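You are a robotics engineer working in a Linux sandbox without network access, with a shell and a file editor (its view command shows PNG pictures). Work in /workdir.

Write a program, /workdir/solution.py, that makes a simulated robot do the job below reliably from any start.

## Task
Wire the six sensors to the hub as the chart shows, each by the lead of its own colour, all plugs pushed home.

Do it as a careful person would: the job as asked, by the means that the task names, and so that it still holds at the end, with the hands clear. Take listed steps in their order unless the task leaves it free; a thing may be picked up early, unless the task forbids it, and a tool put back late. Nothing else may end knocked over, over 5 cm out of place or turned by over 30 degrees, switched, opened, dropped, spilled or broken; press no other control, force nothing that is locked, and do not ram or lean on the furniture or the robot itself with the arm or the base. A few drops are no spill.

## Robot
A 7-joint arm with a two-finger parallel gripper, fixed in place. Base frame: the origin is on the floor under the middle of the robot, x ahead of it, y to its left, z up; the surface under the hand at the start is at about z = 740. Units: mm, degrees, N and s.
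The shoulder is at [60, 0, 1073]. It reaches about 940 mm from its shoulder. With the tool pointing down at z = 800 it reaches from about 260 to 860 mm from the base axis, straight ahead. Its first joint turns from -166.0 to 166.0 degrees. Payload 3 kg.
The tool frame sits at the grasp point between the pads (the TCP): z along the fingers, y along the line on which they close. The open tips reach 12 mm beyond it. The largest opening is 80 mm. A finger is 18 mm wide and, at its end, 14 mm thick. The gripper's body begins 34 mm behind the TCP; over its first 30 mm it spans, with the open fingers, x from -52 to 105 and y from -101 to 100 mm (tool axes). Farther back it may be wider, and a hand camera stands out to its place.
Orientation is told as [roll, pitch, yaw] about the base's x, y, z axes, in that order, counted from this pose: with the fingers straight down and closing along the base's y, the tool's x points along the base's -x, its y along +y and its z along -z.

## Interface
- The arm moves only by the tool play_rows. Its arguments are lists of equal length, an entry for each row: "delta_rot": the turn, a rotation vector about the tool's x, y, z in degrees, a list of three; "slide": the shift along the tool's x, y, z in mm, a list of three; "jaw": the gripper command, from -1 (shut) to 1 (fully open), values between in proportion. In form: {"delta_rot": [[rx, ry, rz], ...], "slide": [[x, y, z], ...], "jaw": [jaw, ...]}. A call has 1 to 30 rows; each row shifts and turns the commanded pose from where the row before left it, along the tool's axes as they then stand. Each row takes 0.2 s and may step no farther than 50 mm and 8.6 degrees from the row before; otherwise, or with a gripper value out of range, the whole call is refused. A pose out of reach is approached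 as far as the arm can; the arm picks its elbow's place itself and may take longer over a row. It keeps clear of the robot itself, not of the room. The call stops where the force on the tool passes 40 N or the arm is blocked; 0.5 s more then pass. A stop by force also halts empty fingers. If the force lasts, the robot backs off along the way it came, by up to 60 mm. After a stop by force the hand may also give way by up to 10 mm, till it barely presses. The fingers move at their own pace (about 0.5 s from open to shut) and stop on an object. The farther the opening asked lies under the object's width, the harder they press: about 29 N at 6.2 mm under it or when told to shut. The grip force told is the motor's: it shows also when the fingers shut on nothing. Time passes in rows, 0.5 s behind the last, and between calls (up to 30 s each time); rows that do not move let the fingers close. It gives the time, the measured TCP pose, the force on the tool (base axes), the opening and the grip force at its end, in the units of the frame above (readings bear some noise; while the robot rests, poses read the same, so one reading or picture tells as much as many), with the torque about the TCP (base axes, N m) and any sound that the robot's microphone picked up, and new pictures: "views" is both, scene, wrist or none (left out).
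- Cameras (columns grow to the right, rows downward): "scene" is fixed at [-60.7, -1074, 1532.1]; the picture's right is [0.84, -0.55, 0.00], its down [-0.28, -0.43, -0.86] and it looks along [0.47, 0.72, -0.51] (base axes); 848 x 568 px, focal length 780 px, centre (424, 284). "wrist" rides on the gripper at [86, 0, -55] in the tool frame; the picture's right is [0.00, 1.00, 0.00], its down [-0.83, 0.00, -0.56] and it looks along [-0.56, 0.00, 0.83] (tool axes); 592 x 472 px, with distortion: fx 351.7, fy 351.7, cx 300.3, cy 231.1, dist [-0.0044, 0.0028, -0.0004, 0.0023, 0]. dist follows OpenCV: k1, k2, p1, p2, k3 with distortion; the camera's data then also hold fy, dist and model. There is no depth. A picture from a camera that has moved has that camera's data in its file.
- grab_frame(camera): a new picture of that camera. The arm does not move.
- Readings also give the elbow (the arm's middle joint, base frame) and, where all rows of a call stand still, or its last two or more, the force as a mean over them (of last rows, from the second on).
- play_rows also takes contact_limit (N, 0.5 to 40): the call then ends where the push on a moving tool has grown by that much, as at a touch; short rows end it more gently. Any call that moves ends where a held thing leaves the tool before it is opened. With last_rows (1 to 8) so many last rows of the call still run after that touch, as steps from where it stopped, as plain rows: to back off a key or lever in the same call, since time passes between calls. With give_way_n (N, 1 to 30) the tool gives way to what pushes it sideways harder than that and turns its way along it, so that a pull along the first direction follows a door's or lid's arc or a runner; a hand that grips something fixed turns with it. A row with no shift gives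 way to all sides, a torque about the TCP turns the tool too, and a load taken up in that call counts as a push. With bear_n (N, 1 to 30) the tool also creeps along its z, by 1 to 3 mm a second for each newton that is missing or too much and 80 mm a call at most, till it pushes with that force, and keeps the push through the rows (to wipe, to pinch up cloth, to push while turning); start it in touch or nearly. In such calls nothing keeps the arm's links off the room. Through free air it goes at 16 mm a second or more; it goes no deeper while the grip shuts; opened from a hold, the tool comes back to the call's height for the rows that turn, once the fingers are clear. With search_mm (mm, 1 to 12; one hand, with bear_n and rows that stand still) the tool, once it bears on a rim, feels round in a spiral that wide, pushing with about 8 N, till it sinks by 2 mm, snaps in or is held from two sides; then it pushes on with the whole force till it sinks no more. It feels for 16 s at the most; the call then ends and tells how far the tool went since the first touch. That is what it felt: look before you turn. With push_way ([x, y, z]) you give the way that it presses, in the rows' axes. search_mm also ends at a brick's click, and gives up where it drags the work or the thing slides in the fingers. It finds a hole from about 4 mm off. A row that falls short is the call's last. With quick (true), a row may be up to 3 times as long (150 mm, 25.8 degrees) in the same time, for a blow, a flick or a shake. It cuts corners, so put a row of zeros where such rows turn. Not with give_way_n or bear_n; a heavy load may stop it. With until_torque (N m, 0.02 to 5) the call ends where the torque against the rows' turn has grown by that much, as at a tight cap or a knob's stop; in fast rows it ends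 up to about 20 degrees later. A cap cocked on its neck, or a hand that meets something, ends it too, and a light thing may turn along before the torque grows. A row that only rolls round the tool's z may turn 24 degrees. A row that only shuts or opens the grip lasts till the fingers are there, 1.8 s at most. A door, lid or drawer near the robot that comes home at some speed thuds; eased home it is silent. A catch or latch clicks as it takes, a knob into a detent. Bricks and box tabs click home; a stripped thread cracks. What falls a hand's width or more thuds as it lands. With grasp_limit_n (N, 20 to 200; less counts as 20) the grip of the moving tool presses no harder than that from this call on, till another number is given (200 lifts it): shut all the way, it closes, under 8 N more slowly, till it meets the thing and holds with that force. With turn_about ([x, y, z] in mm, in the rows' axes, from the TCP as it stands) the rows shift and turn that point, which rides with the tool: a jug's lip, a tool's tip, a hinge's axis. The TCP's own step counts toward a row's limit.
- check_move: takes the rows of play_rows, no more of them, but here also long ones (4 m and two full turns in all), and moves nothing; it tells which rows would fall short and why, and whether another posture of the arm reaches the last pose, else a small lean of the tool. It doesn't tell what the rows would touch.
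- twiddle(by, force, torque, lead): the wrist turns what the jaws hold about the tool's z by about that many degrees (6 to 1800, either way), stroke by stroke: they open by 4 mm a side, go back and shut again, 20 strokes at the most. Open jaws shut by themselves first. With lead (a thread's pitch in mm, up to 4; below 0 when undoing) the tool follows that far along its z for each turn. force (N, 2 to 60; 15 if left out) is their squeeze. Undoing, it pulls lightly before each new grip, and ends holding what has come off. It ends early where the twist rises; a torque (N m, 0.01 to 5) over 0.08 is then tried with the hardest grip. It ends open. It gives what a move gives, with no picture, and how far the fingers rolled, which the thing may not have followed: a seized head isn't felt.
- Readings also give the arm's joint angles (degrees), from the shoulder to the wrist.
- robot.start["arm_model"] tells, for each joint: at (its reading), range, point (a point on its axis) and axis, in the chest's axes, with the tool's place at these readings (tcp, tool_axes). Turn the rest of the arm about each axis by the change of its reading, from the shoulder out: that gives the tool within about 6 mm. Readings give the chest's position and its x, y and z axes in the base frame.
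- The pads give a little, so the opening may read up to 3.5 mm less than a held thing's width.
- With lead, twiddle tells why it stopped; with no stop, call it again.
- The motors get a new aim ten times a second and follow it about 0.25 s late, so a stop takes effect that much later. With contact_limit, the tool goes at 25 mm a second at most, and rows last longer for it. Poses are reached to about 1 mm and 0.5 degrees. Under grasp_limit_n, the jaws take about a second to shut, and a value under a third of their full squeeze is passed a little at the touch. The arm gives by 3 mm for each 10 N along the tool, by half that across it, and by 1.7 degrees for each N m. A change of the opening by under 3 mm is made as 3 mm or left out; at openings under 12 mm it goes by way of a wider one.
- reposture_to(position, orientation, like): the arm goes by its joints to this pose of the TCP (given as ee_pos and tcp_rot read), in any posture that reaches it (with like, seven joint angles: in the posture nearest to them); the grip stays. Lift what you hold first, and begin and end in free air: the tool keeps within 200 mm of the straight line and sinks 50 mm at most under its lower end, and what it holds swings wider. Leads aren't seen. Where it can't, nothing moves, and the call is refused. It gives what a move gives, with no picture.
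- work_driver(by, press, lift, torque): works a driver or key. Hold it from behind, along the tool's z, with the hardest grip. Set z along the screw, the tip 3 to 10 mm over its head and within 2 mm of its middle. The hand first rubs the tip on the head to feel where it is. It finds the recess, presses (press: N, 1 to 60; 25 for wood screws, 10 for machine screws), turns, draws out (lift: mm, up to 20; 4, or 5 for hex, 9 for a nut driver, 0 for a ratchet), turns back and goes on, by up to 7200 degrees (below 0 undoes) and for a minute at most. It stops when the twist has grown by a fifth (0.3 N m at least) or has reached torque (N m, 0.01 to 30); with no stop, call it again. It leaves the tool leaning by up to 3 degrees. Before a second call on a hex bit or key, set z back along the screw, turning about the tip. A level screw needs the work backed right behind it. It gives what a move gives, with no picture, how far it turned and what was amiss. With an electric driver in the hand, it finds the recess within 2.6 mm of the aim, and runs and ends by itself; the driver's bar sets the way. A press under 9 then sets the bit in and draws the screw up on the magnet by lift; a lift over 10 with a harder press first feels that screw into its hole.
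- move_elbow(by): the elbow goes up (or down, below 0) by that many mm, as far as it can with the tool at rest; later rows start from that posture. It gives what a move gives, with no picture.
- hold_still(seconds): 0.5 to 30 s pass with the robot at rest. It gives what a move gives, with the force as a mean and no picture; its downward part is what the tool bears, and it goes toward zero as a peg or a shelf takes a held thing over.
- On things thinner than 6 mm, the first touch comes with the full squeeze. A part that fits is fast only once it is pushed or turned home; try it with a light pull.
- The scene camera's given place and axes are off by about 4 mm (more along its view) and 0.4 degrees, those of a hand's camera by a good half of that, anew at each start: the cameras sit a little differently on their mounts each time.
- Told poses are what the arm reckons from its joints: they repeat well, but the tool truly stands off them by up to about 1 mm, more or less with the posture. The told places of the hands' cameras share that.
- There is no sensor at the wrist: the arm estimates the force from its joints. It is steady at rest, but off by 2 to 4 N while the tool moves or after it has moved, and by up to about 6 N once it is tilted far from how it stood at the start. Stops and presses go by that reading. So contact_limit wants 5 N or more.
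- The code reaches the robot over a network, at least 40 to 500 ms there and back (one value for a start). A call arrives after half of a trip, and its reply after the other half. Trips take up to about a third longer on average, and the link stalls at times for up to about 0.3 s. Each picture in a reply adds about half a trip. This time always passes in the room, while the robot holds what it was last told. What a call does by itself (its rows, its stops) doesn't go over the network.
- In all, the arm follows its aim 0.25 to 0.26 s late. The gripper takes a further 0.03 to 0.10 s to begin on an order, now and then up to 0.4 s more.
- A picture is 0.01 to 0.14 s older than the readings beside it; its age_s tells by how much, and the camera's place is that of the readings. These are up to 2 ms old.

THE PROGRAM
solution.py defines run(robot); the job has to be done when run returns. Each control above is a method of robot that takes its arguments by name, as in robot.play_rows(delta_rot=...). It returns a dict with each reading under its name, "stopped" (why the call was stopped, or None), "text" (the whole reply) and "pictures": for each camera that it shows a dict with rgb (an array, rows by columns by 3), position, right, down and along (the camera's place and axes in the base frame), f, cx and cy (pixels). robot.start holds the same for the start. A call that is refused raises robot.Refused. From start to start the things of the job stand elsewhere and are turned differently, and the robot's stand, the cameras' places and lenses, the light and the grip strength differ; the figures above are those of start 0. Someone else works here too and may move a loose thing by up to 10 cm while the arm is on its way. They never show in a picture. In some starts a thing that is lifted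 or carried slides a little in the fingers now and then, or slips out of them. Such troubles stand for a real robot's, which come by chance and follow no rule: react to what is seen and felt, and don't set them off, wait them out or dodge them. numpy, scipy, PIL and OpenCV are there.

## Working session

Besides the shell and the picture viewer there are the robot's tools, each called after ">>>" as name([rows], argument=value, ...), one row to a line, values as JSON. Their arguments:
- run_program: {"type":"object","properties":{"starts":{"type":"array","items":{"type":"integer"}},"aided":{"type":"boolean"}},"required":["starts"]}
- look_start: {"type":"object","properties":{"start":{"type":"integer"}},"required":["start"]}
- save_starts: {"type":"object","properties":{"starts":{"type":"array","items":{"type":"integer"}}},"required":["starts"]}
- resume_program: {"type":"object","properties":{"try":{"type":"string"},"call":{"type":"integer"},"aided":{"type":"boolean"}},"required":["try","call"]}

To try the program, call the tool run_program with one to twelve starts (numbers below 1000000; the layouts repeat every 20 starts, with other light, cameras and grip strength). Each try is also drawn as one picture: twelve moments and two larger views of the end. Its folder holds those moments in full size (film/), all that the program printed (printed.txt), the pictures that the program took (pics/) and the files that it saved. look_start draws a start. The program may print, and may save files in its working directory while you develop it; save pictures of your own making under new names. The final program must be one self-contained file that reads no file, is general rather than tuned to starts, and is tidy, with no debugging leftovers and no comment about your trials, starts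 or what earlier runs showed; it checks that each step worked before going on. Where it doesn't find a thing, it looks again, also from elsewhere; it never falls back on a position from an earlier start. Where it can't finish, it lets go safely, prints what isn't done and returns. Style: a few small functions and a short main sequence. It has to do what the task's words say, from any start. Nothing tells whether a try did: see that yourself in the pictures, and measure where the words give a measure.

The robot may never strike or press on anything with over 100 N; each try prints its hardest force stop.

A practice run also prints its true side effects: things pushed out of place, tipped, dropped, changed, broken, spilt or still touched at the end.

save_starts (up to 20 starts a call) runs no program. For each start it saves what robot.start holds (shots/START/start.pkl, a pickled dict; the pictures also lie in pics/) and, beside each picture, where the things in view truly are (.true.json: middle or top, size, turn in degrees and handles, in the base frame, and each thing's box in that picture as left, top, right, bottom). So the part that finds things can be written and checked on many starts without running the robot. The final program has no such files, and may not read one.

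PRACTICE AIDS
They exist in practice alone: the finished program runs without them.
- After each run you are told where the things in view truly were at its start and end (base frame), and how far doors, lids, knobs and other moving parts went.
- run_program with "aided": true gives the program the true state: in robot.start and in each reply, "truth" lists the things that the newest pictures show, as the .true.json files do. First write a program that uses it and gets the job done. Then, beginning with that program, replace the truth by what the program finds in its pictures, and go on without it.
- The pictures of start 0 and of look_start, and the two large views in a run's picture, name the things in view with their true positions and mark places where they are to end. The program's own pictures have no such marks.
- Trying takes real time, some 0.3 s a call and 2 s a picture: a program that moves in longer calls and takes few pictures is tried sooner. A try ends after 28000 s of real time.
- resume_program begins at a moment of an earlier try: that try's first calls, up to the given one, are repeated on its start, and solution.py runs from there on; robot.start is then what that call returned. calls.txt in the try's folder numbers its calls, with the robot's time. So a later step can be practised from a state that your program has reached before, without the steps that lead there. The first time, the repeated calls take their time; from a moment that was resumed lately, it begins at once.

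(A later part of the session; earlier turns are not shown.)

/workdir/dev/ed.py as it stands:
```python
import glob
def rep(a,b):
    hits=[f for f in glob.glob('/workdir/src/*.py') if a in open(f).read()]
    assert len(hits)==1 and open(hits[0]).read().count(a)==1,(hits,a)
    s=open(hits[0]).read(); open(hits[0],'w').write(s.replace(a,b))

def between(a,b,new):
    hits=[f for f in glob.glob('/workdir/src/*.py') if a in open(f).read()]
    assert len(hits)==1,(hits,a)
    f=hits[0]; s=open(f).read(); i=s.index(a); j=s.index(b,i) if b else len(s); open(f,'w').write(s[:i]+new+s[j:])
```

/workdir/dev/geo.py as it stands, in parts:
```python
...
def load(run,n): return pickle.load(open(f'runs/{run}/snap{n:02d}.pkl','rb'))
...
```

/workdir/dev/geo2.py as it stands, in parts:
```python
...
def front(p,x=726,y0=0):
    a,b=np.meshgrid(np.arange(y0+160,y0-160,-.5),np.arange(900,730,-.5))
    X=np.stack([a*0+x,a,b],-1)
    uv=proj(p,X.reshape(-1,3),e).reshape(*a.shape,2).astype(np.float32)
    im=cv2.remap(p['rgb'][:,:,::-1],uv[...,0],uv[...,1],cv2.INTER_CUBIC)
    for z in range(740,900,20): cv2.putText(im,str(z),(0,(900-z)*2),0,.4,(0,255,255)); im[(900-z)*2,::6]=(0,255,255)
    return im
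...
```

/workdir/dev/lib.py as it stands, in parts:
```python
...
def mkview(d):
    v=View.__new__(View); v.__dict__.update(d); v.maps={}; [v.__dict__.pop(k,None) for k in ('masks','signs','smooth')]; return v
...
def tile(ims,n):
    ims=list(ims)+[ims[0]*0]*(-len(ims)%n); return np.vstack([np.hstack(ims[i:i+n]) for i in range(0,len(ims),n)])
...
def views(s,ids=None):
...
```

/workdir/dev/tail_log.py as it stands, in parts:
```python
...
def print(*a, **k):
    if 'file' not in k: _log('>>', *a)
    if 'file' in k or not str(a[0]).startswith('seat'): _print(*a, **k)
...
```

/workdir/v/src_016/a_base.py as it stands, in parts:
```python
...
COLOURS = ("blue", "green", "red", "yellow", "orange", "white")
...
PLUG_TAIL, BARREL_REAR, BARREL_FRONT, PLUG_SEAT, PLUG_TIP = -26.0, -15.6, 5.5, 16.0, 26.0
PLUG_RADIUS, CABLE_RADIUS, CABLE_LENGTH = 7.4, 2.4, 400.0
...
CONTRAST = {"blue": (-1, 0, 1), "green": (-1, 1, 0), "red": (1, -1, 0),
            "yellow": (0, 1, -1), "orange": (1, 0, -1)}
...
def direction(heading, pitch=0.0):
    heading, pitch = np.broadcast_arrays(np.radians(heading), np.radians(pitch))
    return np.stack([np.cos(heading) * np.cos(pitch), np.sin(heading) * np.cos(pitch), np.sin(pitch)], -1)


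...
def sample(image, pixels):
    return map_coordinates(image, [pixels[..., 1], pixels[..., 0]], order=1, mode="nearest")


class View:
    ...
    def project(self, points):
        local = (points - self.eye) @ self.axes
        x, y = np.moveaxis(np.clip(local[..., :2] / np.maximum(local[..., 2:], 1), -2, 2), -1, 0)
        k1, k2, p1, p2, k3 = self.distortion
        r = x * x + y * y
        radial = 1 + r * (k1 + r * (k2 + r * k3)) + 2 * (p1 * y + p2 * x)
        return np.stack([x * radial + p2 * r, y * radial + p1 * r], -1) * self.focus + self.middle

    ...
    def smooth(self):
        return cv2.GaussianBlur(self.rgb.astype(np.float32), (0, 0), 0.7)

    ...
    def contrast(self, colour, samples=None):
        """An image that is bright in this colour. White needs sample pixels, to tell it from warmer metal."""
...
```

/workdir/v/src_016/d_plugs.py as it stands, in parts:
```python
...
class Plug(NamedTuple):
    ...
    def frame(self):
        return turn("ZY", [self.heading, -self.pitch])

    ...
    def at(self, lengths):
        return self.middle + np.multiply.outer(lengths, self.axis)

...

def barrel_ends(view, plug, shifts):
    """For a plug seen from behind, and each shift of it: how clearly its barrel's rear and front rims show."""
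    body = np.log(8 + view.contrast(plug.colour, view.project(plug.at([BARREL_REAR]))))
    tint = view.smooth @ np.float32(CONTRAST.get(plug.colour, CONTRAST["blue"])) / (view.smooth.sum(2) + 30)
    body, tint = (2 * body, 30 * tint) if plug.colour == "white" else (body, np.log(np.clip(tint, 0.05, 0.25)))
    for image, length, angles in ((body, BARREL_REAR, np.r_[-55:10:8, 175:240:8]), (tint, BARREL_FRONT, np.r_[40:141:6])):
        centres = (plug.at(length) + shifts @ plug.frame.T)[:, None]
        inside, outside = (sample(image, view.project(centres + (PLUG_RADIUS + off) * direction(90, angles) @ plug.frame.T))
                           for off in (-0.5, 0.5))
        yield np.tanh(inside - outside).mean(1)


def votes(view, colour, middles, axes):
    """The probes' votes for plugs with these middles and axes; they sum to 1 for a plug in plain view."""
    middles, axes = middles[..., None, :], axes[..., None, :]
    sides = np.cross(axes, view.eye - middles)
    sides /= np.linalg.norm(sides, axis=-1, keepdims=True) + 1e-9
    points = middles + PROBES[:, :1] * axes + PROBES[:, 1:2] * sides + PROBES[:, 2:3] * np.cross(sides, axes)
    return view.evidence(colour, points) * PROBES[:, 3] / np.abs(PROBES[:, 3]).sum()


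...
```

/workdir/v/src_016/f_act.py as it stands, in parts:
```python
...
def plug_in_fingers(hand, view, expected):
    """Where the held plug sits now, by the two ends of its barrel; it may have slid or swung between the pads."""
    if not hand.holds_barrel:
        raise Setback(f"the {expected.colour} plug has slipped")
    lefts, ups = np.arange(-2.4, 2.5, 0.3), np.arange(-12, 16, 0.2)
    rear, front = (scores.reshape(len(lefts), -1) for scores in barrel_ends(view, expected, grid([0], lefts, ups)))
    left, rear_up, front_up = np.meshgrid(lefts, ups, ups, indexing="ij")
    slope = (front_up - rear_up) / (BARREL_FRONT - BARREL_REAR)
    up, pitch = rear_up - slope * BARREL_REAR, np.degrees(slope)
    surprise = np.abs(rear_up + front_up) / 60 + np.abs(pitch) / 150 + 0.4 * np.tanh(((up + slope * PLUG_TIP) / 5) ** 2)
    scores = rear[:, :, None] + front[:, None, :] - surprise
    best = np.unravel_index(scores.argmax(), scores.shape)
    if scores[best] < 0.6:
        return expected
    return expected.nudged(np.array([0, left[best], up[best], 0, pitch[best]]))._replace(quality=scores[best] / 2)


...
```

View /workdir/v/a.png

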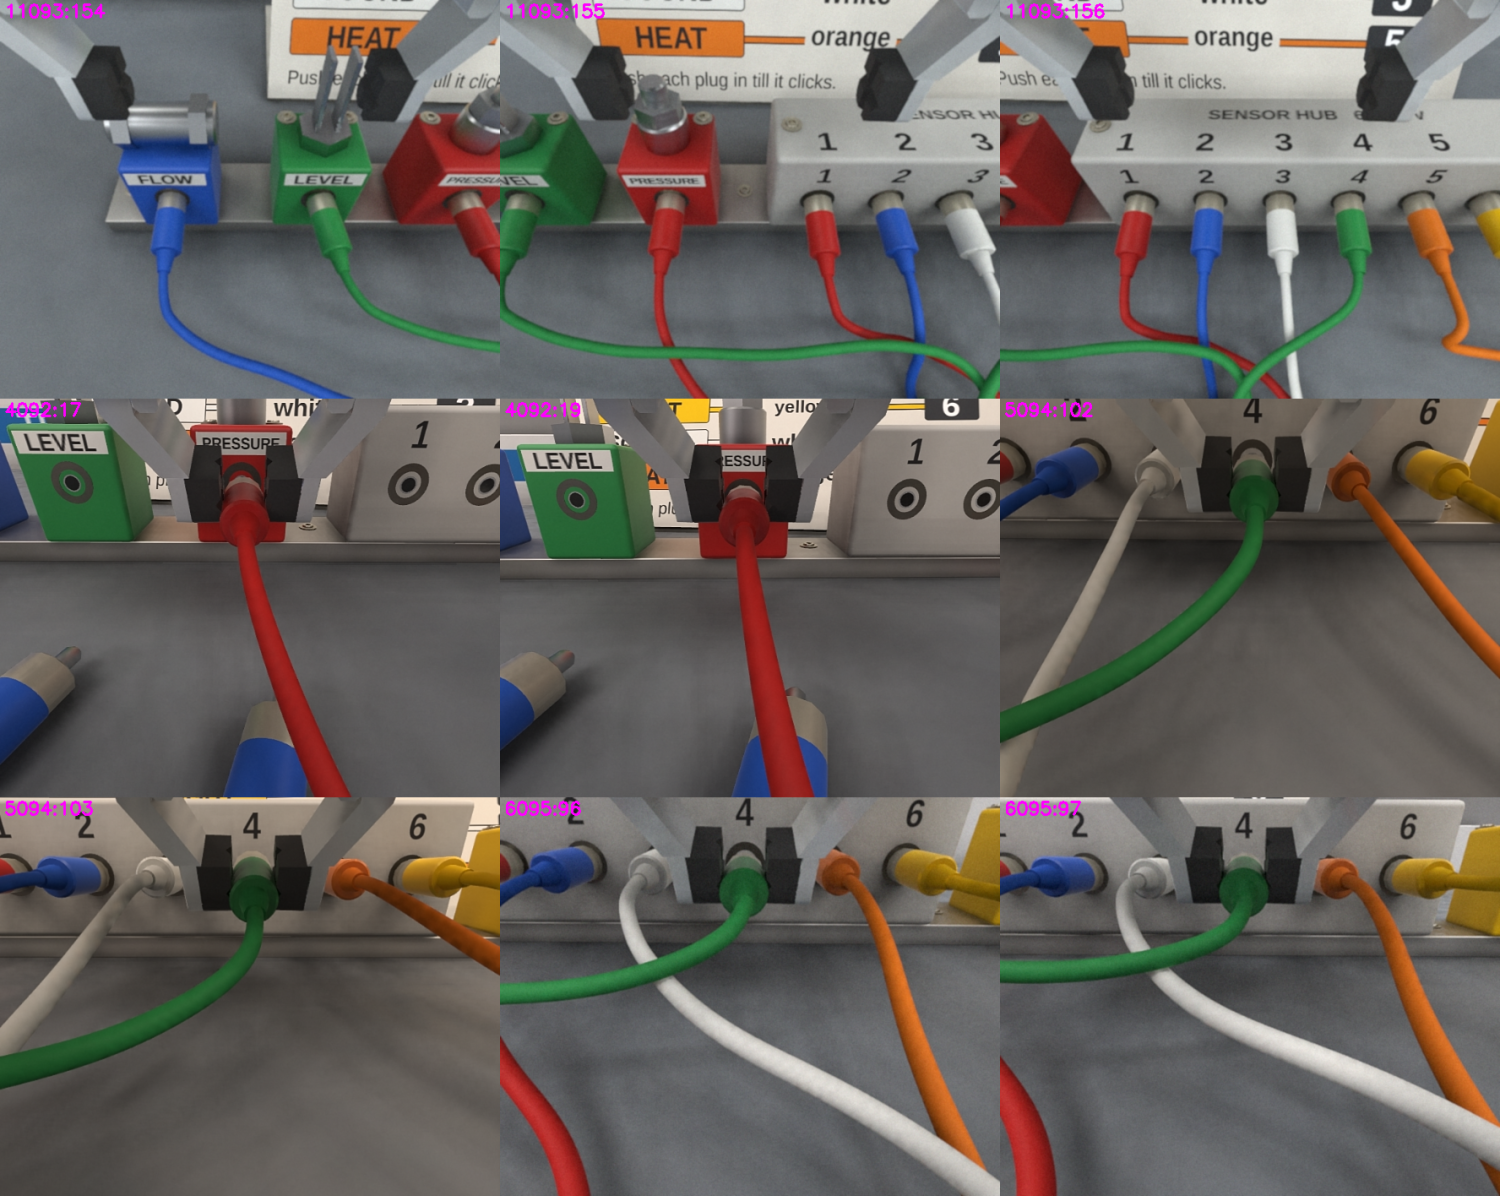

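```bash
cd /workdir && cat dev/lib.py | head -50; cat > dev/t15.py <<'EOF'
from lib import *
import re, glob
def cases(run):
    for d in sorted(glob.glob(f'/workdir/runs/{run}_start*')):
        L=open(d+'/log.txt').read().split('\n'); out=[]
        for i,l in enumerate(L):
            m=re.search(r'held v(\d+) dt\S+ (\w+)\[(.*?)\] h(\S+) p(\S+) q(\S+) exp d \[(.*?)\] h(\S+) p(\S+)',l)
            if not m: continue
            mid=np.array(m[3].split(),float); e=Plug(m[2],mid+np.array(m[7].split(),float),float(m[8]),float(m[9]))
            got=Plug(m[2],mid,float(m[4]),float(m[5]),float(m[6]))
            res=''; 
            for k in L[i+1:]:
                if 'SEARCH' in k: res+='S'+k.split('SEARCH')[1]
                if 'HOME' in k: res+=' home'; break
                if 'held' in k or '>>' in k: res+=' FAIL'+(' askew' if 'askew' in k else ''); break
            first='took' in ''.join(L[i-4:i]) or not any('held' in k for k in L[i-9:i])
            out.append((int(m[1]),e,got,res,first))
        V=views(d.split('/')[-1],[o[0] for o in out])
        for o in out: yield (d.split('start')[-1],V[o[0]],*o)
if __name__=='__main__':
    import pickle
    C=[c for r in ('015','016','017') for c in cases(r)]
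    pickle.dump([(c[0],c[1].__dict__,c[2],tuple(c[3]),tuple(c[4]),c[5],c[6]) for c in C],open('/workdir/v/held.pkl','wb'))
    print(len(C))
    for s,v,i,e,g,res,first in C:
        if first and res!=' home' and not re.search(r'\] *-?[01]\.\d home',res) or first and abs(g.pitch-e.pitch)>6: print(s,i,e.colour,'lean %.0f'%v.pose[4],'dp %.1f'%(g.pitch-e.pitch),'up %.1f'%(g.middle-e.middle)[2],'q',g.quality,res)
EOF
python3 dev/t15.py
```

```text
import glob,pickle,time,sys,json
exec(''.join(open(f).read() for f in sorted(glob.glob('/workdir/src/*.py'))))
np.set_printoptions(precision=1,suppress=True,linewidth=170)
def mkview(d):
    v=View.__new__(View); v.__dict__.update(d); v.maps={}; [v.__dict__.pop(k,None) for k in ('masks','signs','smooth')]; return v
BGR=dict(blue=(255,80,0),green=(0,200,0),red=(0,0,255),yellow=(0,255,255),white=(255,255,255),orange=(0,128,255))
def maskim(v):
    im=v.rgb[:,:,::-1]//4
    for c,m in v.masks.items(): im[m>0]=BGR[c]
    return im
def draw(v,plugs,k=1):
    im=cv2.resize(v.rgb[:,:,::-1].copy(),None,fx=k,fy=k,interpolation=cv2.INTER_CUBIC)
    P=lambda X:np.round((v.project(X)+.5)*k-.5).astype(int)
    for p in plugs:
        for q in P(outline(p,v.eye)[0]): cv2.circle(im,tuple(q),0 if k<2 else 1,(255,0,255),-1)
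        a,b=P(p.at([0,26.])); cv2.line(im,tuple(a),tuple(b),(0,0,0),1)
    return im
def tile(ims,n):
    ims=list(ims)+[ims[0]*0]*(-len(ims)%n); return np.vstack([np.hstack(ims[i:i+n]) for i in range(0,len(ims),n)])
def rundir(s):
    s=str(s)
    return sorted(glob.glob(f'/workdir/runs/*_start{s}' if '_' not in s else f'/workdir/runs/{s}'))[-1]
def views(s,ids=None):
    out={}
    with open(rundir(s)+'/views.pkl','rb') as f:
        while 1:
            try: d=pickle.load(f)
            except Exception: break
            if ids is None or d['id'] in ids:
                d['rgb']=cv2.imdecode(d['rgb'],1); out[d['id']]=mkview(d)
    return out
455
41 33 green lean 19 dp 1.1 up 0.5 q 0.59  FAIL
41 95 green lean 19 dp 1.0 up -0.3 q 0.72  FAIL
42 65 orange lean 19 dp 2.7 up 0.1 q 0.56  FAIL
42 96 yellow lean 19 dp 0.0 up 0.4 q 0.76 S [-2.2  2. ] -5.2 home
44 49 orange lean 19 dp 6.5 up 0.0 q 0.55  home
45 25 white lean 24 dp 0.0 up 0.0 q 0.95 S [-0.4 -0.6] -5.9 FAIL
45 34 orange lean 24 dp 0.5 up 0.7 q 0.83  FAIL
45 50 yellow lean 19 dp 4.3 up -1.8 q 0.62 S [0.3 2.2] -3.7 FAIL
45 124 green lean 19 dp 1.1 up -0.3 q 0.77  FAIL
45 155 blue lean 19 dp 2.7 up -0.3 q 0.77  FAIL
50 48 red lean 19 dp 1.1 up 0.1 q 0.87 S [ 0.4 -1.2] -3.8 home
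50 56 white lean 19 dp 1.1 up -0.5 q 0.53 S [ 0.6 -2.2] -3.7 home
50 64 orange lean 19 dp 1.7 up 0.2 q 0.9  FAIL
50 104 green lean 19 dp 0.5 up 1.3 q 0.74  FAIL
53 48 white lean 24 dp 5.5 up -1.1 q 0.58  FAIL
53 88 green lean 19 dp 0.6 up 0.5 q 0.79 S [-1.2  1.3] -5.6 home
56 55 orange lean 19 dp 2.2 up 0.0 q 0.55  FAIL
56 71 orange lean 24 dp 2.7 up -0.3 q 0.82  FAIL
58 65 white lean 24 dp 0.0 up 2.4 q 0.44  FAIL
58 109 orange lean 19 dp 9.2 up -1.5 q 0.74  home
61 95 yellow lean 24 dp -2.7 up 0.9 q 0.5  FAIL
61 111 yellow lean 19 dp 3.3 up 0.7 q 0.82  FAIL
62 49 white lean 19 dp 0.5 up 0.9 q 0.5  FAIL
62 96 yellow lean 24 dp -1.1 up 2.1 q 0.47  FAIL
62 97 yellow lean 25 dp 0.0 up -0.6 q 0.51  FAIL
62 114 orange lean 19 dp 1.7 up -0.2 q 0.63  FAIL
64 105 yellow lean 24 dp 4.3 up -0.8 q 0.79  FAIL
65 17 orange lean 19 dp 1.6 up 0.0 q 0.89  FAIL
65 103 red lean 19 dp 0.5 up 0.5 q 0.69  FAIL
66 17 orange lean 24 dp -1.1 up 0.5 q 0.51  FAIL
66 147 yellow lean 19 dp 7.1 up 0.5 q 0.72  home
69 64 green lean 24 dp -2.2 up 0.0 q 0.45  FAIL
70 25 white lean 19 dp 1.1 up -0.1 q 0.47  FAIL
70 57 green lean 19 dp 0.5 up 1.1 q 0.78  FAIL
71 57 orange lean 19 dp 1.6 up 0.4 q 0.67  FAIL
71 97 green lean 19 dp 0.5 up -0.3 q 0.81  FAIL
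71 105 yellow lean 19 dp 1.1 up 0.5 q 0.86  FAIL
73 33 red lean 24 dp 0.6 up -0.1 q 0.81  FAIL
73 117 green lean 19 dp 6.6 up -0.8 q 0.7 S [ 0.1 -4.3] -6.9 FAIL
73 154 orange lean 19 dp -0.5 up 0.7 q 0.86  FAIL
73 162 yellow lean 24 dp -3.8 up 3.6 q 0.38  FAIL
73 163 yellow lean 28 dp 0.6 up 1.3 q 0.45  FAIL
76 87 white lean 19 dp -1.6 up 0.8 q 0.45  FAIL
76 152 yellow lean 19 dp 2.7 up -0.1 q 0.83 S [0.9 0.1] -5.0 home
77 62 red lean 19 dp 4.4 up -1.0 q 0.85 S [0.7 0.6] -3.3 FAIL
77 174 green lean 19 dp 1.1 up -0.9 q 0.71  FAIL
77 190 yellow lean 19 dp 0.0 up 0.2 q 0.83  FAIL
78 49 red lean 19 dp 2.7 up -0.3 q 0.68  FAIL
10096 161 yellow lean 19 dp 1.1 up 1.5 q 0.79  FAIL
10096 175 orange lean 19 dp 5.9 up 0.8 q 0.46  FAIL
10096 206 white lean 24 dp 0.0 up 0.0 q 0.89  FAIL
1080 87 yellow lean 24 dp -2.1 up 1.0 q 0.7  FAIL
11093 87 white lean 19 dp 1.0 up -0.5 q 0.52  FAIL
11093 117 green lean 19 dp 2.8 up -1.5 q 0.77  FAIL
12088 108 yellow lean 19 dp 2.1 up 1.0 q 0.67  FAIL
2083 41 yellow lean 19 dp 1.6 up 0.6 q 0.71  FAIL
2083 49 yellow lean 19 dp 1.7 up 0.4 q 0.84  FAIL
2083 57 orange lean 19 dp 0.0 up 0.4 q 0.53  FAIL
2083 97 red lean 19 dp 0.0 up 0.4 q 0.89  FAIL
2083 112 green lean 19 dp 2.1 up -0.2 q 0.8  FAIL
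3087 95 green lean 19 dp 2.1 up -0.4 q 0.78  FAIL
4092 17 red lean 24 dp -4.9 up 1.3 q 0.44  FAIL
4092 18 red lean 29 dp -2.2 up -0.8 q 0.45  FAIL
4092 41 green lean 24 dp -1.1 up 3.5 q 0.32  FAIL
4092 121 yellow lean 24 dp 2.2 up -0.6 q 0.8  FAIL
5094 70 red lean 19 dp 2.1 up 0.0 q 0.83  FAIL
5094 102 green lean 19 dp -13.0 up -2.5 q 0.53 S [ 0.5 -5.3] -5.8 FAIL
6095 96 green lean 24 dp -6.5 up -2.8 q 0.59  FAIL
6095 127 green lean 24 dp -3.3 up -2.3 q 0.59  FAIL
6095 149 orange lean 19 dp 1.1 up 0.3 q 0.49  FAIL
7099 47 white lean 19 dp 3.2 up -3.1 q 0.57  FAIL
7099 101 green lean 19 dp 0.0 up 0.6 q 0.78  FAIL
7099 117 yellow lean 19 dp 3.8 up -2.0 q 0.71  FAIL
7099 133 orange lean 19 dp 1.1 up 0.1 q 0.72  FAIL
8098 118 orange lean 19 dp 7.0 up -0.5 q 0.67  home
9097 32 orange lean 19 dp 1.6 up 0.8 q 0.66  FAIL
9097 86 red lean 19 dp 1.1 up 0.7 q 0.74  FAIL
9097 101 white lean 24 dp -1.1 up 0.1 q 0.42  FAIL
9097 117 green lean 19 dp 2.7 up -0.1 q 0.79  FAIL
```

```bash
cd /workdir && sed -i "s/'held' in k/'held v' in k/g" dev/t15.py && sed -i "s/if first and res!=' home' and not re.search(r'\\\\] \*-?\[01\]\\\\.\\\\d home',res) or first and abs(g.pitch-e.pitch)>6/if first and 'FAIL' in res/" dev/t15.py && python3 dev/t15.py && cat > dev/t16.py <<'EOF'
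from lib import *
C=[(c[0],mkview(c[1]),c[2],Plug(*c[3]),Plug(*c[4]),c[5],c[6]) for c in pickle.load(open('/workdir/v/held.pkl','rb'))]
want=[a.split(':') for a in sys.argv[1:]]
ims=[]
for s,v,i,e,g,res,first in C:
    if [s,str(i)] in want:
        c=v.project(e.at(-3.)).round().astype(int); k=3; x0,y0=c[0]-55,c[1]-60
        im=cv2.resize(v.rgb[y0:y0+120,x0:x0+110,::-1].copy(),None,fx=k,fy=k,interpolation=cv2.INTER_CUBIC)
        im=np.uint8(np.clip(im*(230/np.percentile(im,99.5)),0,255))
        for p,col in ((e,(255,255,0)),(g,(255,0,255))):
            for L,ang in ((BARREL_REAR,np.r_[-55:10:16,175:240:16]),(BARREL_FRONT,np.r_[40:141:20])):
                for q in v.project(p.at(L)+PLUG_RADIUS*direction(90,ang)@p.frame.T): cv2.circle(im,tuple(np.int32((q-[x0,y0]+.5)*k)),1,col,-1)
        cv2.putText(im,f'{s}:{i}',(2,14),0,.5,(0,255,255)); ims.append(im)
cv2.imwrite('/workdir/v/a.png',tile(ims,4))
EOF
python3 dev/t16.py 4092:17 5094:102 6095:96 62:96 73:162 73:117 45:25 77:62
```

```text
455
45 25 white lean 24 dp 0.0 up 0.0 q 0.95 S [-0.4 -0.6] -5.9 FAIL
45 50 yellow lean 19 dp 4.3 up -1.8 q 0.62 S [0.3 2.2] -3.7 FAIL
58 65 white lean 24 dp 0.0 up 2.4 q 0.44 S [0.6 0.1] -5.4 FAIL
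62 96 yellow lean 24 dp -1.1 up 2.1 q 0.47  FAIL
62 97 yellow lean 25 dp 0.0 up -0.6 q 0.51  FAIL
66 17 orange lean 24 dp -1.1 up 0.5 q 0.51  FAIL
73 117 green lean 19 dp 6.6 up -0.8 q 0.7 S [ 0.1 -4.3] -6.9 FAIL
73 162 yellow lean 24 dp -3.8 up 3.6 q 0.38  FAIL
73 163 yellow lean 28 dp 0.6 up 1.3 q 0.45  FAIL
77 62 red lean 19 dp 4.4 up -1.0 q 0.85 S [0.7 0.6] -3.3 FAIL
10096 175 orange lean 19 dp 5.9 up 0.8 q 0.46  FAIL
4092 17 red lean 24 dp -4.9 up 1.3 q 0.44  FAIL
4092 18 red lean 29 dp -2.2 up -0.8 q 0.45  FAIL
5094 102 green lean 19 dp -13.0 up -2.5 q 0.53 S [ 0.5 -5.3] -5.8 FAIL
6095 96 green lean 24 dp -6.5 up -2.8 q 0.59 S [ 0.1 -4.2] -6.4 FAIL
```

View /workdir/v/a.png

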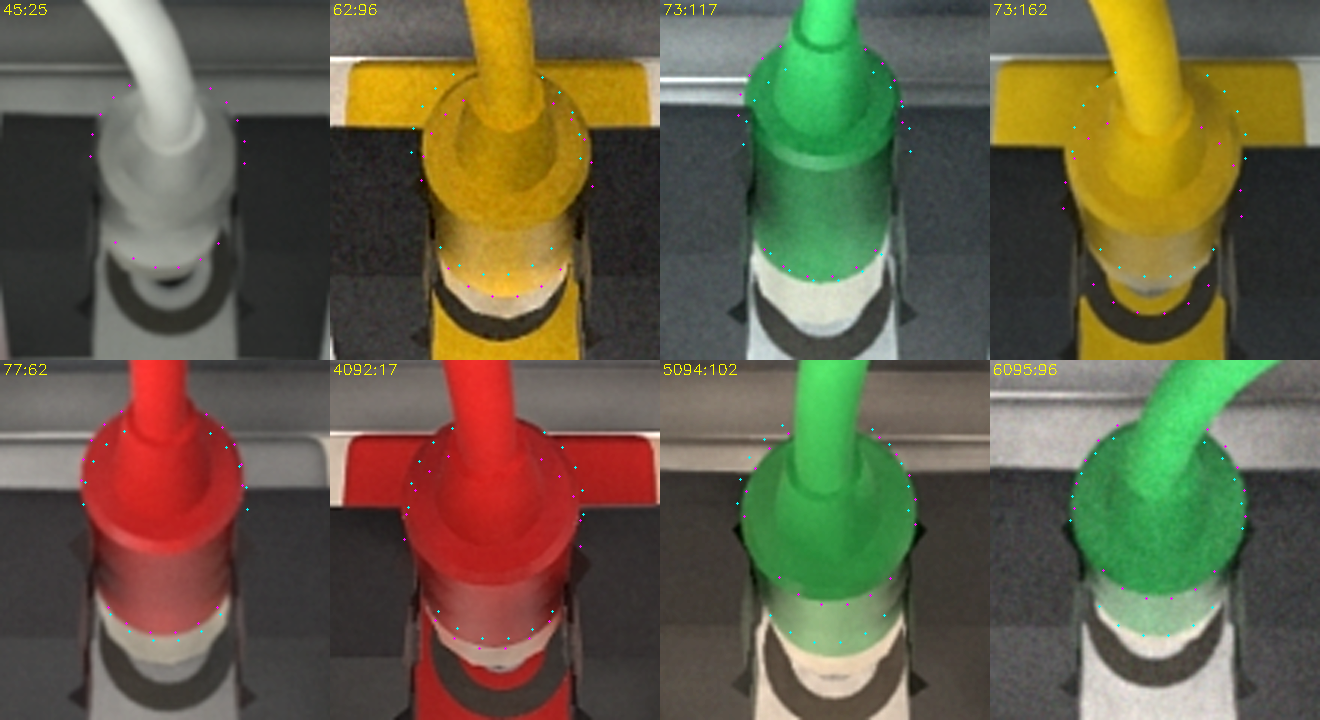

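```bash
cd /workdir/dev && cat > e1.py <<'EOF'
from ed import *
between('def barrel_ends(', 'def votes(', '''def barrel_ends(view, plug, shifts):
    """For a plug seen from behind, and each shift of it: how clearly its barrel's rear and front rims show."""
    def drop(image, length, angles):
        centres, outward = (plug.at(length) + shifts @ plug.frame.T)[:, None], direction(90, angles) @ plug.frame.T
        inside, outside = (sample(image, view.project(centres + (PLUG_RADIUS + off) * outward)) for off in (-0.5, 0.5))
        return np.tanh(inside - outside).mean(1)

    body = np.log(8 + view.contrast(plug.colour, view.project(plug.at([BARREL_REAR]))))
    tint = view.smooth @ np.float32(CONTRAST.get(plug.colour, CONTRAST["blue"])) / (view.smooth.sum(2) + 30)
    body, tint = (2 * body, 30 * tint) if plug.colour == "white" else (body, np.log(np.clip(tint, 0.02, 0.25) + 0.03))
    rear = drop(body, BARREL_REAR, np.r_[-55:10:8, 175:240:8]) + 0.5 * np.abs(drop(4 * body, BARREL_REAR, np.r_[30:151:6]))
    return rear, drop(tint, BARREL_FRONT, np.r_[40:141:6])


''')
rep('''    scores = rear[:, :, None] + front[:, None, :] - surprise
''','''    sight = (view.eye - expected.middle) @ expected.frame
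    end_on = np.degrees(np.arctan2(sight[2] - up, -sight[0])) + pitch < 8.5
    scores = rear[:, :, None] + front[:, None, :] * ~end_on - surprise
''')
EOF
python3 e1.py; cd ..; cat > dev/t17.py <<'EOF'
from lib import *
C=[(c[0],mkview(c[1]),c[2],Plug(*c[3]),Plug(*c[4]),c[5],c[6]) for c in pickle.load(open('/workdir/v/held.pkl','rb'))]
class H: holds_barrel=True
ims=[];D=[]
for s,v,i,e,g,res,first in C:
    if not first or v.pose[4]>24.5: continue
    n=plug_in_fingers(H,v,e); d=(n.at(26.)-g.at(26.))[1:]; D.append((COLOURS.index(e.colour),round(v.pose[4]),*d,n.pitch-e.pitch,g.pitch-e.pitch,(n.at(26.)-e.at(26.))[2],(g.at(26.)-e.at(26.))[2],n.quality))
    if abs(d).max()>1.6 or 'FAIL' in res:
        print(s,i,e.colour,'lean %.0f'%v.pose[4],'old dp %.1f'%(g.pitch-e.pitch),'new dp %.1f'%(n.pitch-e.pitch),'tip new-old',d,'q %.2f'%n.quality,res)
        c=v.project(e.at(-3.)).round().astype(int); k=2; x0,y0=c[0]-45,c[1]-50
        im=cv2.resize(v.rgb[y0:y0+100,x0:x0+90,::-1].copy(),None,fx=k,fy=k,interpolation=cv2.INTER_CUBIC)
        im=np.uint8(np.clip(im*(230/np.percentile(im,99.5)),0,255))
        for p,col in ((n,(255,0,255)),):
            for L,ang in ((BARREL_REAR,np.r_[-55:240:20]),(BARREL_FRONT,np.r_[40:141:20])):
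                for q in v.project(p.at(L)+PLUG_RADIUS*direction(90,ang)@p.frame.T): cv2.circle(im,tuple(np.int32((q-[x0,y0]+.5)*k)),1,col,-1)
        cv2.putText(im,f'{s}:{i}',(2,14),0,.5,(0,255,255)); ims.append(im)
cv2.imwrite('/workdir/v/a.png',tile(ims[:32],8))
D=np.array(D); np.set_printoptions(precision=2)
for c in range(6):
    x=D[D[:,0]==c]; print(COLOURS[c],len(x),'mean',x[:,2:].mean(0),'sd',x[:,2:].std(0))
EOF
python3 dev/t17.py
```

```text
42 57 blue lean 24 old dp -4.9 new dp 0.0 tip new-old [0.  1.7] q 0.64  home
45 25 white lean 24 old dp 0.0 new dp -1.1 tip new-old [-0.3  2.2] q 0.46 S [-0.4 -0.6] -5.9 FAIL
45 50 yellow lean 19 old dp 4.3 new dp 2.7 tip new-old [ 0.  -0.6] q 0.78 S [0.3 2.2] -3.7 FAIL
58 65 white lean 24 old dp 0.0 new dp -1.6 tip new-old [ 0.3 -0.4] q 0.57 S [0.6 0.1] -5.4 FAIL
62 96 yellow lean 24 old dp -1.1 new dp 0.5 tip new-old [0.  0.6] q 0.50  FAIL
66 17 orange lean 24 old dp -1.1 new dp 0.0 tip new-old [0.  0.4] q 0.60  FAIL
69 64 green lean 24 old dp -2.2 new dp 0.0 tip new-old [0. 3.] q 0.63 S [0.4 0.2] 0.7 home
73 117 green lean 19 old dp 6.6 new dp 7.1 tip new-old [0.  0.3] q 0.82 S [ 0.1 -4.3] -6.9 FAIL
73 162 yellow lean 24 old dp -3.8 new dp 0.0 tip new-old [-0.   1.3] q 0.56  FAIL
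77 62 red lean 19 old dp 4.4 new dp 4.9 tip new-old [0.  0.4] q 1.06 S [0.7 0.6] -3.3 FAIL
78 41 white lean 24 old dp -2.2 new dp 0.0 tip new-old [0.3 3.2] q 0.59  home
10096 175 orange lean 19 old dp 5.9 new dp 2.2 tip new-old [ 1.2 -1.3] q 0.62  FAIL
10096 206 white lean 24 old dp 0.0 new dp -2.2 tip new-old [0.  2.2] q 0.36 S [0.4 0.1] -0.8 home
4092 17 red lean 24 old dp -4.9 new dp 2.7 tip new-old [0.3 2.7] q 0.57  FAIL
4092 41 green lean 24 old dp -1.1 new dp -2.2 tip new-old [ 0.  -3.8] q 0.58 S [0.1 1.7] 1.6 home
5094 102 green lean 19 old dp -13.0 new dp -0.5 tip new-old [0. 9.] q 0.92 S [ 0.5 -5.3] -5.8 FAIL
5094 126 orange lean 24 old dp -3.2 new dp -0.5 tip new-old [-0.   3.4] q 0.45  home
6095 96 green lean 24 old dp -6.5 new dp 1.6 tip new-old [0.  6.1] q 0.91 S [ 0.1 -4.2] -6.4 FAIL
6095 127 green lean 24 old dp -3.3 new dp 0.0 tip new-old [-0.3  2.8] q 0.86 S [ 1.5 -1.6] -0.3 home
blue 72 mean [-0.    0.06  1.7   1.74  1.06  1.    0.98] sd [0.09 0.31 1.   1.21 0.9  0.96 0.13]
green 75 mean [-0.01  0.47  1.33  0.78  0.93  0.46  0.92] sd [0.07 1.37 1.31 2.26 0.84 1.59 0.11]
red 75 mean [0.01 0.11 1.77 1.73 1.04 0.93 0.96] sd [0.08 0.39 0.91 1.25 0.58 0.59 0.14]
yellow 69 mean [0.03 0.03 1.9  1.94 1.1  1.07 0.88] sd [0.1  0.33 1.37 1.55 0.83 0.77 0.14]
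orange 72 mean [ 0.02 -0.06  1.79  2.13  1.08  1.15  0.9 ] sd [0.17 0.49 1.55 1.71 0.68 0.73 0.16]
white 74 mean [0.01 0.15 0.67 0.64 0.6  0.45 0.75] sd [0.13 0.56 1.39 1.23 0.82 0.73 0.12]
```

View /workdir/v/a.png

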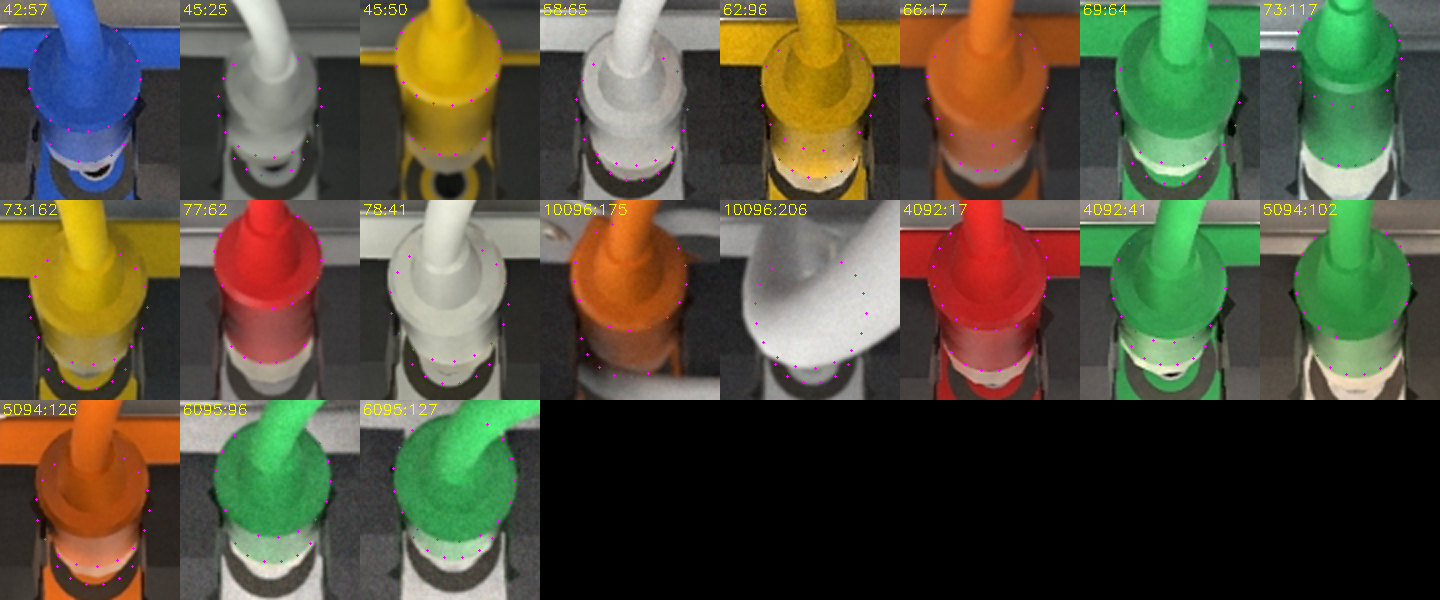

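```bash
cd /workdir/dev && cat > e1.py <<'EOF'
from ed import *
rep('''    rear = drop(body, BARREL_REAR, np.r_[-55:10:8, 175:240:8]) + 0.5 * np.abs(drop(4 * body, BARREL_REAR, np.r_[30:151:6]))
    return rear, drop(tint, BARREL_FRONT, np.r_[40:141:6])
''','''    faint = sum(np.abs(drop(5 * body, BARREL_REAR, arc)) for arc in (np.r_[40:141:6], np.r_[-66:-20:6, 204:250:6]))
    return drop(body, BARREL_REAR, np.r_[-56:33:8, 148:237:8]) + 0.35 * faint, drop(tint, BARREL_FRONT, np.r_[40:141:6])
''')
EOF
python3 e1.py; cd ..; python3 dev/t17.py
```

```text
45 25 white lean 24 old dp 0.0 new dp -0.5 tip new-old [-0.6  2.4] q 0.48 S [-0.4 -0.6] -5.9 FAIL
45 50 yellow lean 19 old dp 4.3 new dp 2.2 tip new-old [ 0.  -0.8] q 0.89 S [0.3 2.2] -3.7 FAIL
58 65 white lean 24 old dp 0.0 new dp -1.6 tip new-old [-0.  -0.4] q 0.62 S [0.6 0.1] -5.4 FAIL
62 96 yellow lean 24 old dp -1.1 new dp 4.3 tip new-old [-0.   1.8] q 0.58  FAIL
66 17 orange lean 24 old dp -1.1 new dp 1.1 tip new-old [-0.3  0.8] q 0.70  FAIL
73 117 green lean 19 old dp 6.6 new dp 7.1 tip new-old [0.  0.3] q 0.91 S [ 0.1 -4.3] -6.9 FAIL
73 162 yellow lean 24 old dp -3.8 new dp 0.0 tip new-old [-0.   1.3] q 0.57  FAIL
77 62 red lean 19 old dp 4.4 new dp 4.3 tip new-old [0.  0.2] q 1.17 S [0.7 0.6] -3.3 FAIL
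10096 175 orange lean 19 old dp 5.9 new dp 1.6 tip new-old [ 0.9 -1.5] q 0.70  FAIL
10096 206 white lean 24 old dp 0.0 new dp 1.1 tip new-old [-2.1  1.2] q 0.37 S [0.4 0.1] -0.8 home
4092 17 red lean 24 old dp -4.9 new dp 1.1 tip new-old [0.  2.1] q 0.66  FAIL
4092 41 green lean 24 old dp -1.1 new dp -1.6 tip new-old [ 0.  -3.6] q 0.65 S [0.1 1.7] 1.6 home
5094 102 green lean 19 old dp -13.0 new dp -1.1 tip new-old [0.  8.8] q 1.01 S [ 0.5 -5.3] -5.8 FAIL
6095 57 red lean 24 old dp -1.6 new dp 0.0 tip new-old [ 0.6 -1.9] q 0.68  home
6095 96 green lean 24 old dp -6.5 new dp 1.1 tip new-old [0.  5.9] q 0.98 S [ 0.1 -4.2] -6.4 FAIL
6095 127 green lean 24 old dp -3.3 new dp 0.0 tip new-old [-0.   2.8] q 0.92 S [ 1.5 -1.6] -0.3 home
blue 72 mean [-0.01  0.01  1.53  1.74  1.    1.    1.08] sd [0.12 0.29 1.06 1.21 0.94 0.96 0.12]
green 75 mean [-0.    0.4   1.22  0.78  0.86  0.46  1.01] sd [0.09 1.31 1.34 2.26 0.84 1.59 0.11]
red 75 mean [0.01 0.02 1.61 1.73 0.95 0.93 1.06] sd [0.12 0.43 0.89 1.25 0.59 0.59 0.14]
yellow 69 mean [ 0.02 -0.05  1.7   1.94  1.02  1.07  0.98] sd [0.09 0.4  1.41 1.55 0.91 0.77 0.14]
orange 72 mean [-0.   -0.17  1.58  2.13  0.97  1.15  0.99] sd [0.14 0.35 1.48 1.71 0.63 0.73 0.16]
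white 74 mean [-0.04  0.08  0.67  0.64  0.53  0.45  0.86] sd [0.28 0.43 1.32 1.23 0.78 0.73 0.14]
```

View /workdir/v/a.png

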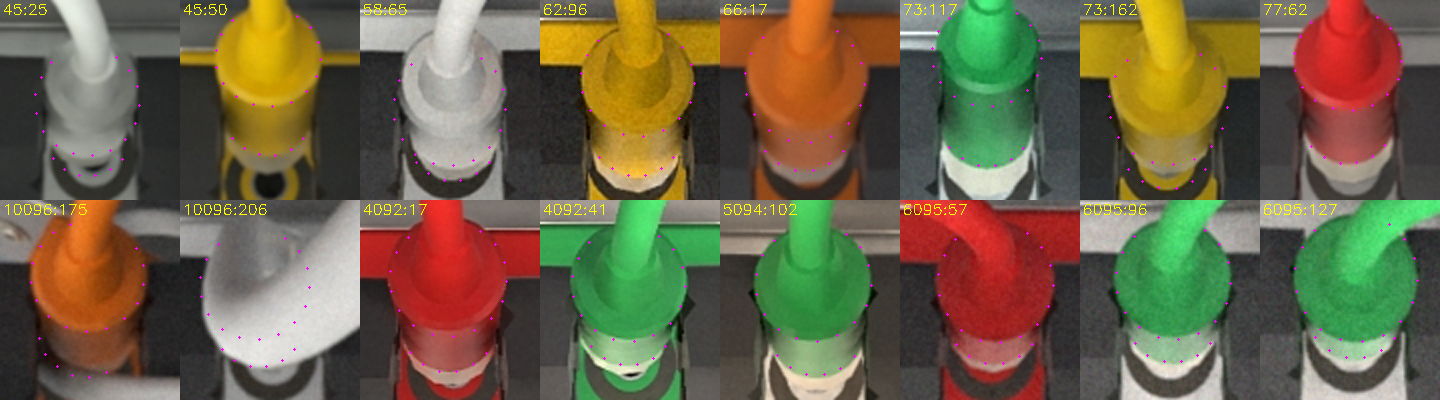

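```bash
cd /workdir && cat > dev/t18.py <<'EOF'
import lib
from lib import *
C=[(c[0],mkview(c[1]),c[2],Plug(*c[3]),Plug(*c[4]),c[5],c[6]) for c in pickle.load(open('/workdir/v/held.pkl','rb'))]
C=[c for c in C if c[6] and c[1].pose[4]<24.5]
class H: holds_barrel=True
np.set_printoptions(precision=2)
for R in (7.4,7.25,7.1,6.95):
    lib.PLUG_RADIUS=R; D=[]; F=[]
    for s,v,i,e,g,res,first in C:
        n=plug_in_fingers(H,v,e); D.append((v.pose[4],n.quality,n.pitch-e.pitch,(n.at(26.)-e.at(26.))[2],(n.at(-15.6)-e.at(-15.6))[2]))
        if 'FAIL' in res: F.append('%.0f/%.1f'%(D[-1][2],D[-1][3]))
    D=np.array(D); a=D[:,0]<22
    print(R,'19:',D[a,1:].mean(0),D[a,1:].std(0),'24:',(~a).sum(),D[~a,1:].mean(0),D[~a,1:].std(0)); print('   ',*F)
EOF
python3 dev/t18.py
```

```text
7.4 19: [ 1.02  1.44  0.9  -0.15] [0.13 1.24 0.78 0.74] 24: 44 [0.81 0.85 0.83 0.21] [0.22 1.79 1.01 1.35]
    -1/2.4 2/-0.6 -2/2.0 4/3.4 1/0.8 7/2.5 0/3.2 4/1.2 2/2.0 1/1.2 -1/0.4 1/0.2
7.25 19: [ 0.98  1.86  1.2  -0.15] [0.13 1.25 0.79 0.75] 24: 44 [0.79 1.09 1.01 0.22] [0.22 2.   1.06 1.34]
    -3/-0.8 3/-0.2 -1/2.4 5/3.7 2/1.4 8/3.1 0/3.4 5/1.5 2/2.4 2/1.6 0/1.0 2/0.4
7.1 19: [ 0.91  2.29  1.5  -0.16] [0.12 1.34 0.8  0.78] 24: 44 [0.76 1.64 1.42 0.23] [0.2  2.1  1.35 1.16]
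    -3/-0.8 3/0.2 1/1.6 5/4.1 3/2.0 9/3.7 1/3.8 5/1.5 3/2.8 2/1.6 0/1.0 2/0.8
6.95 19: [ 0.83  2.66  1.78 -0.15] [0.12 1.55 0.84 0.85] 24: 44 [0.71 1.75 1.72 0.45] [0.18 2.25 1.36 1.45]
    -3/-0.6 4/0.6 -1/1.0 4/3.8 3/2.0 11/4.5 1/4.0 5/1.9 -2/-1.0 2/2.0 1/1.4 3/1.2
```

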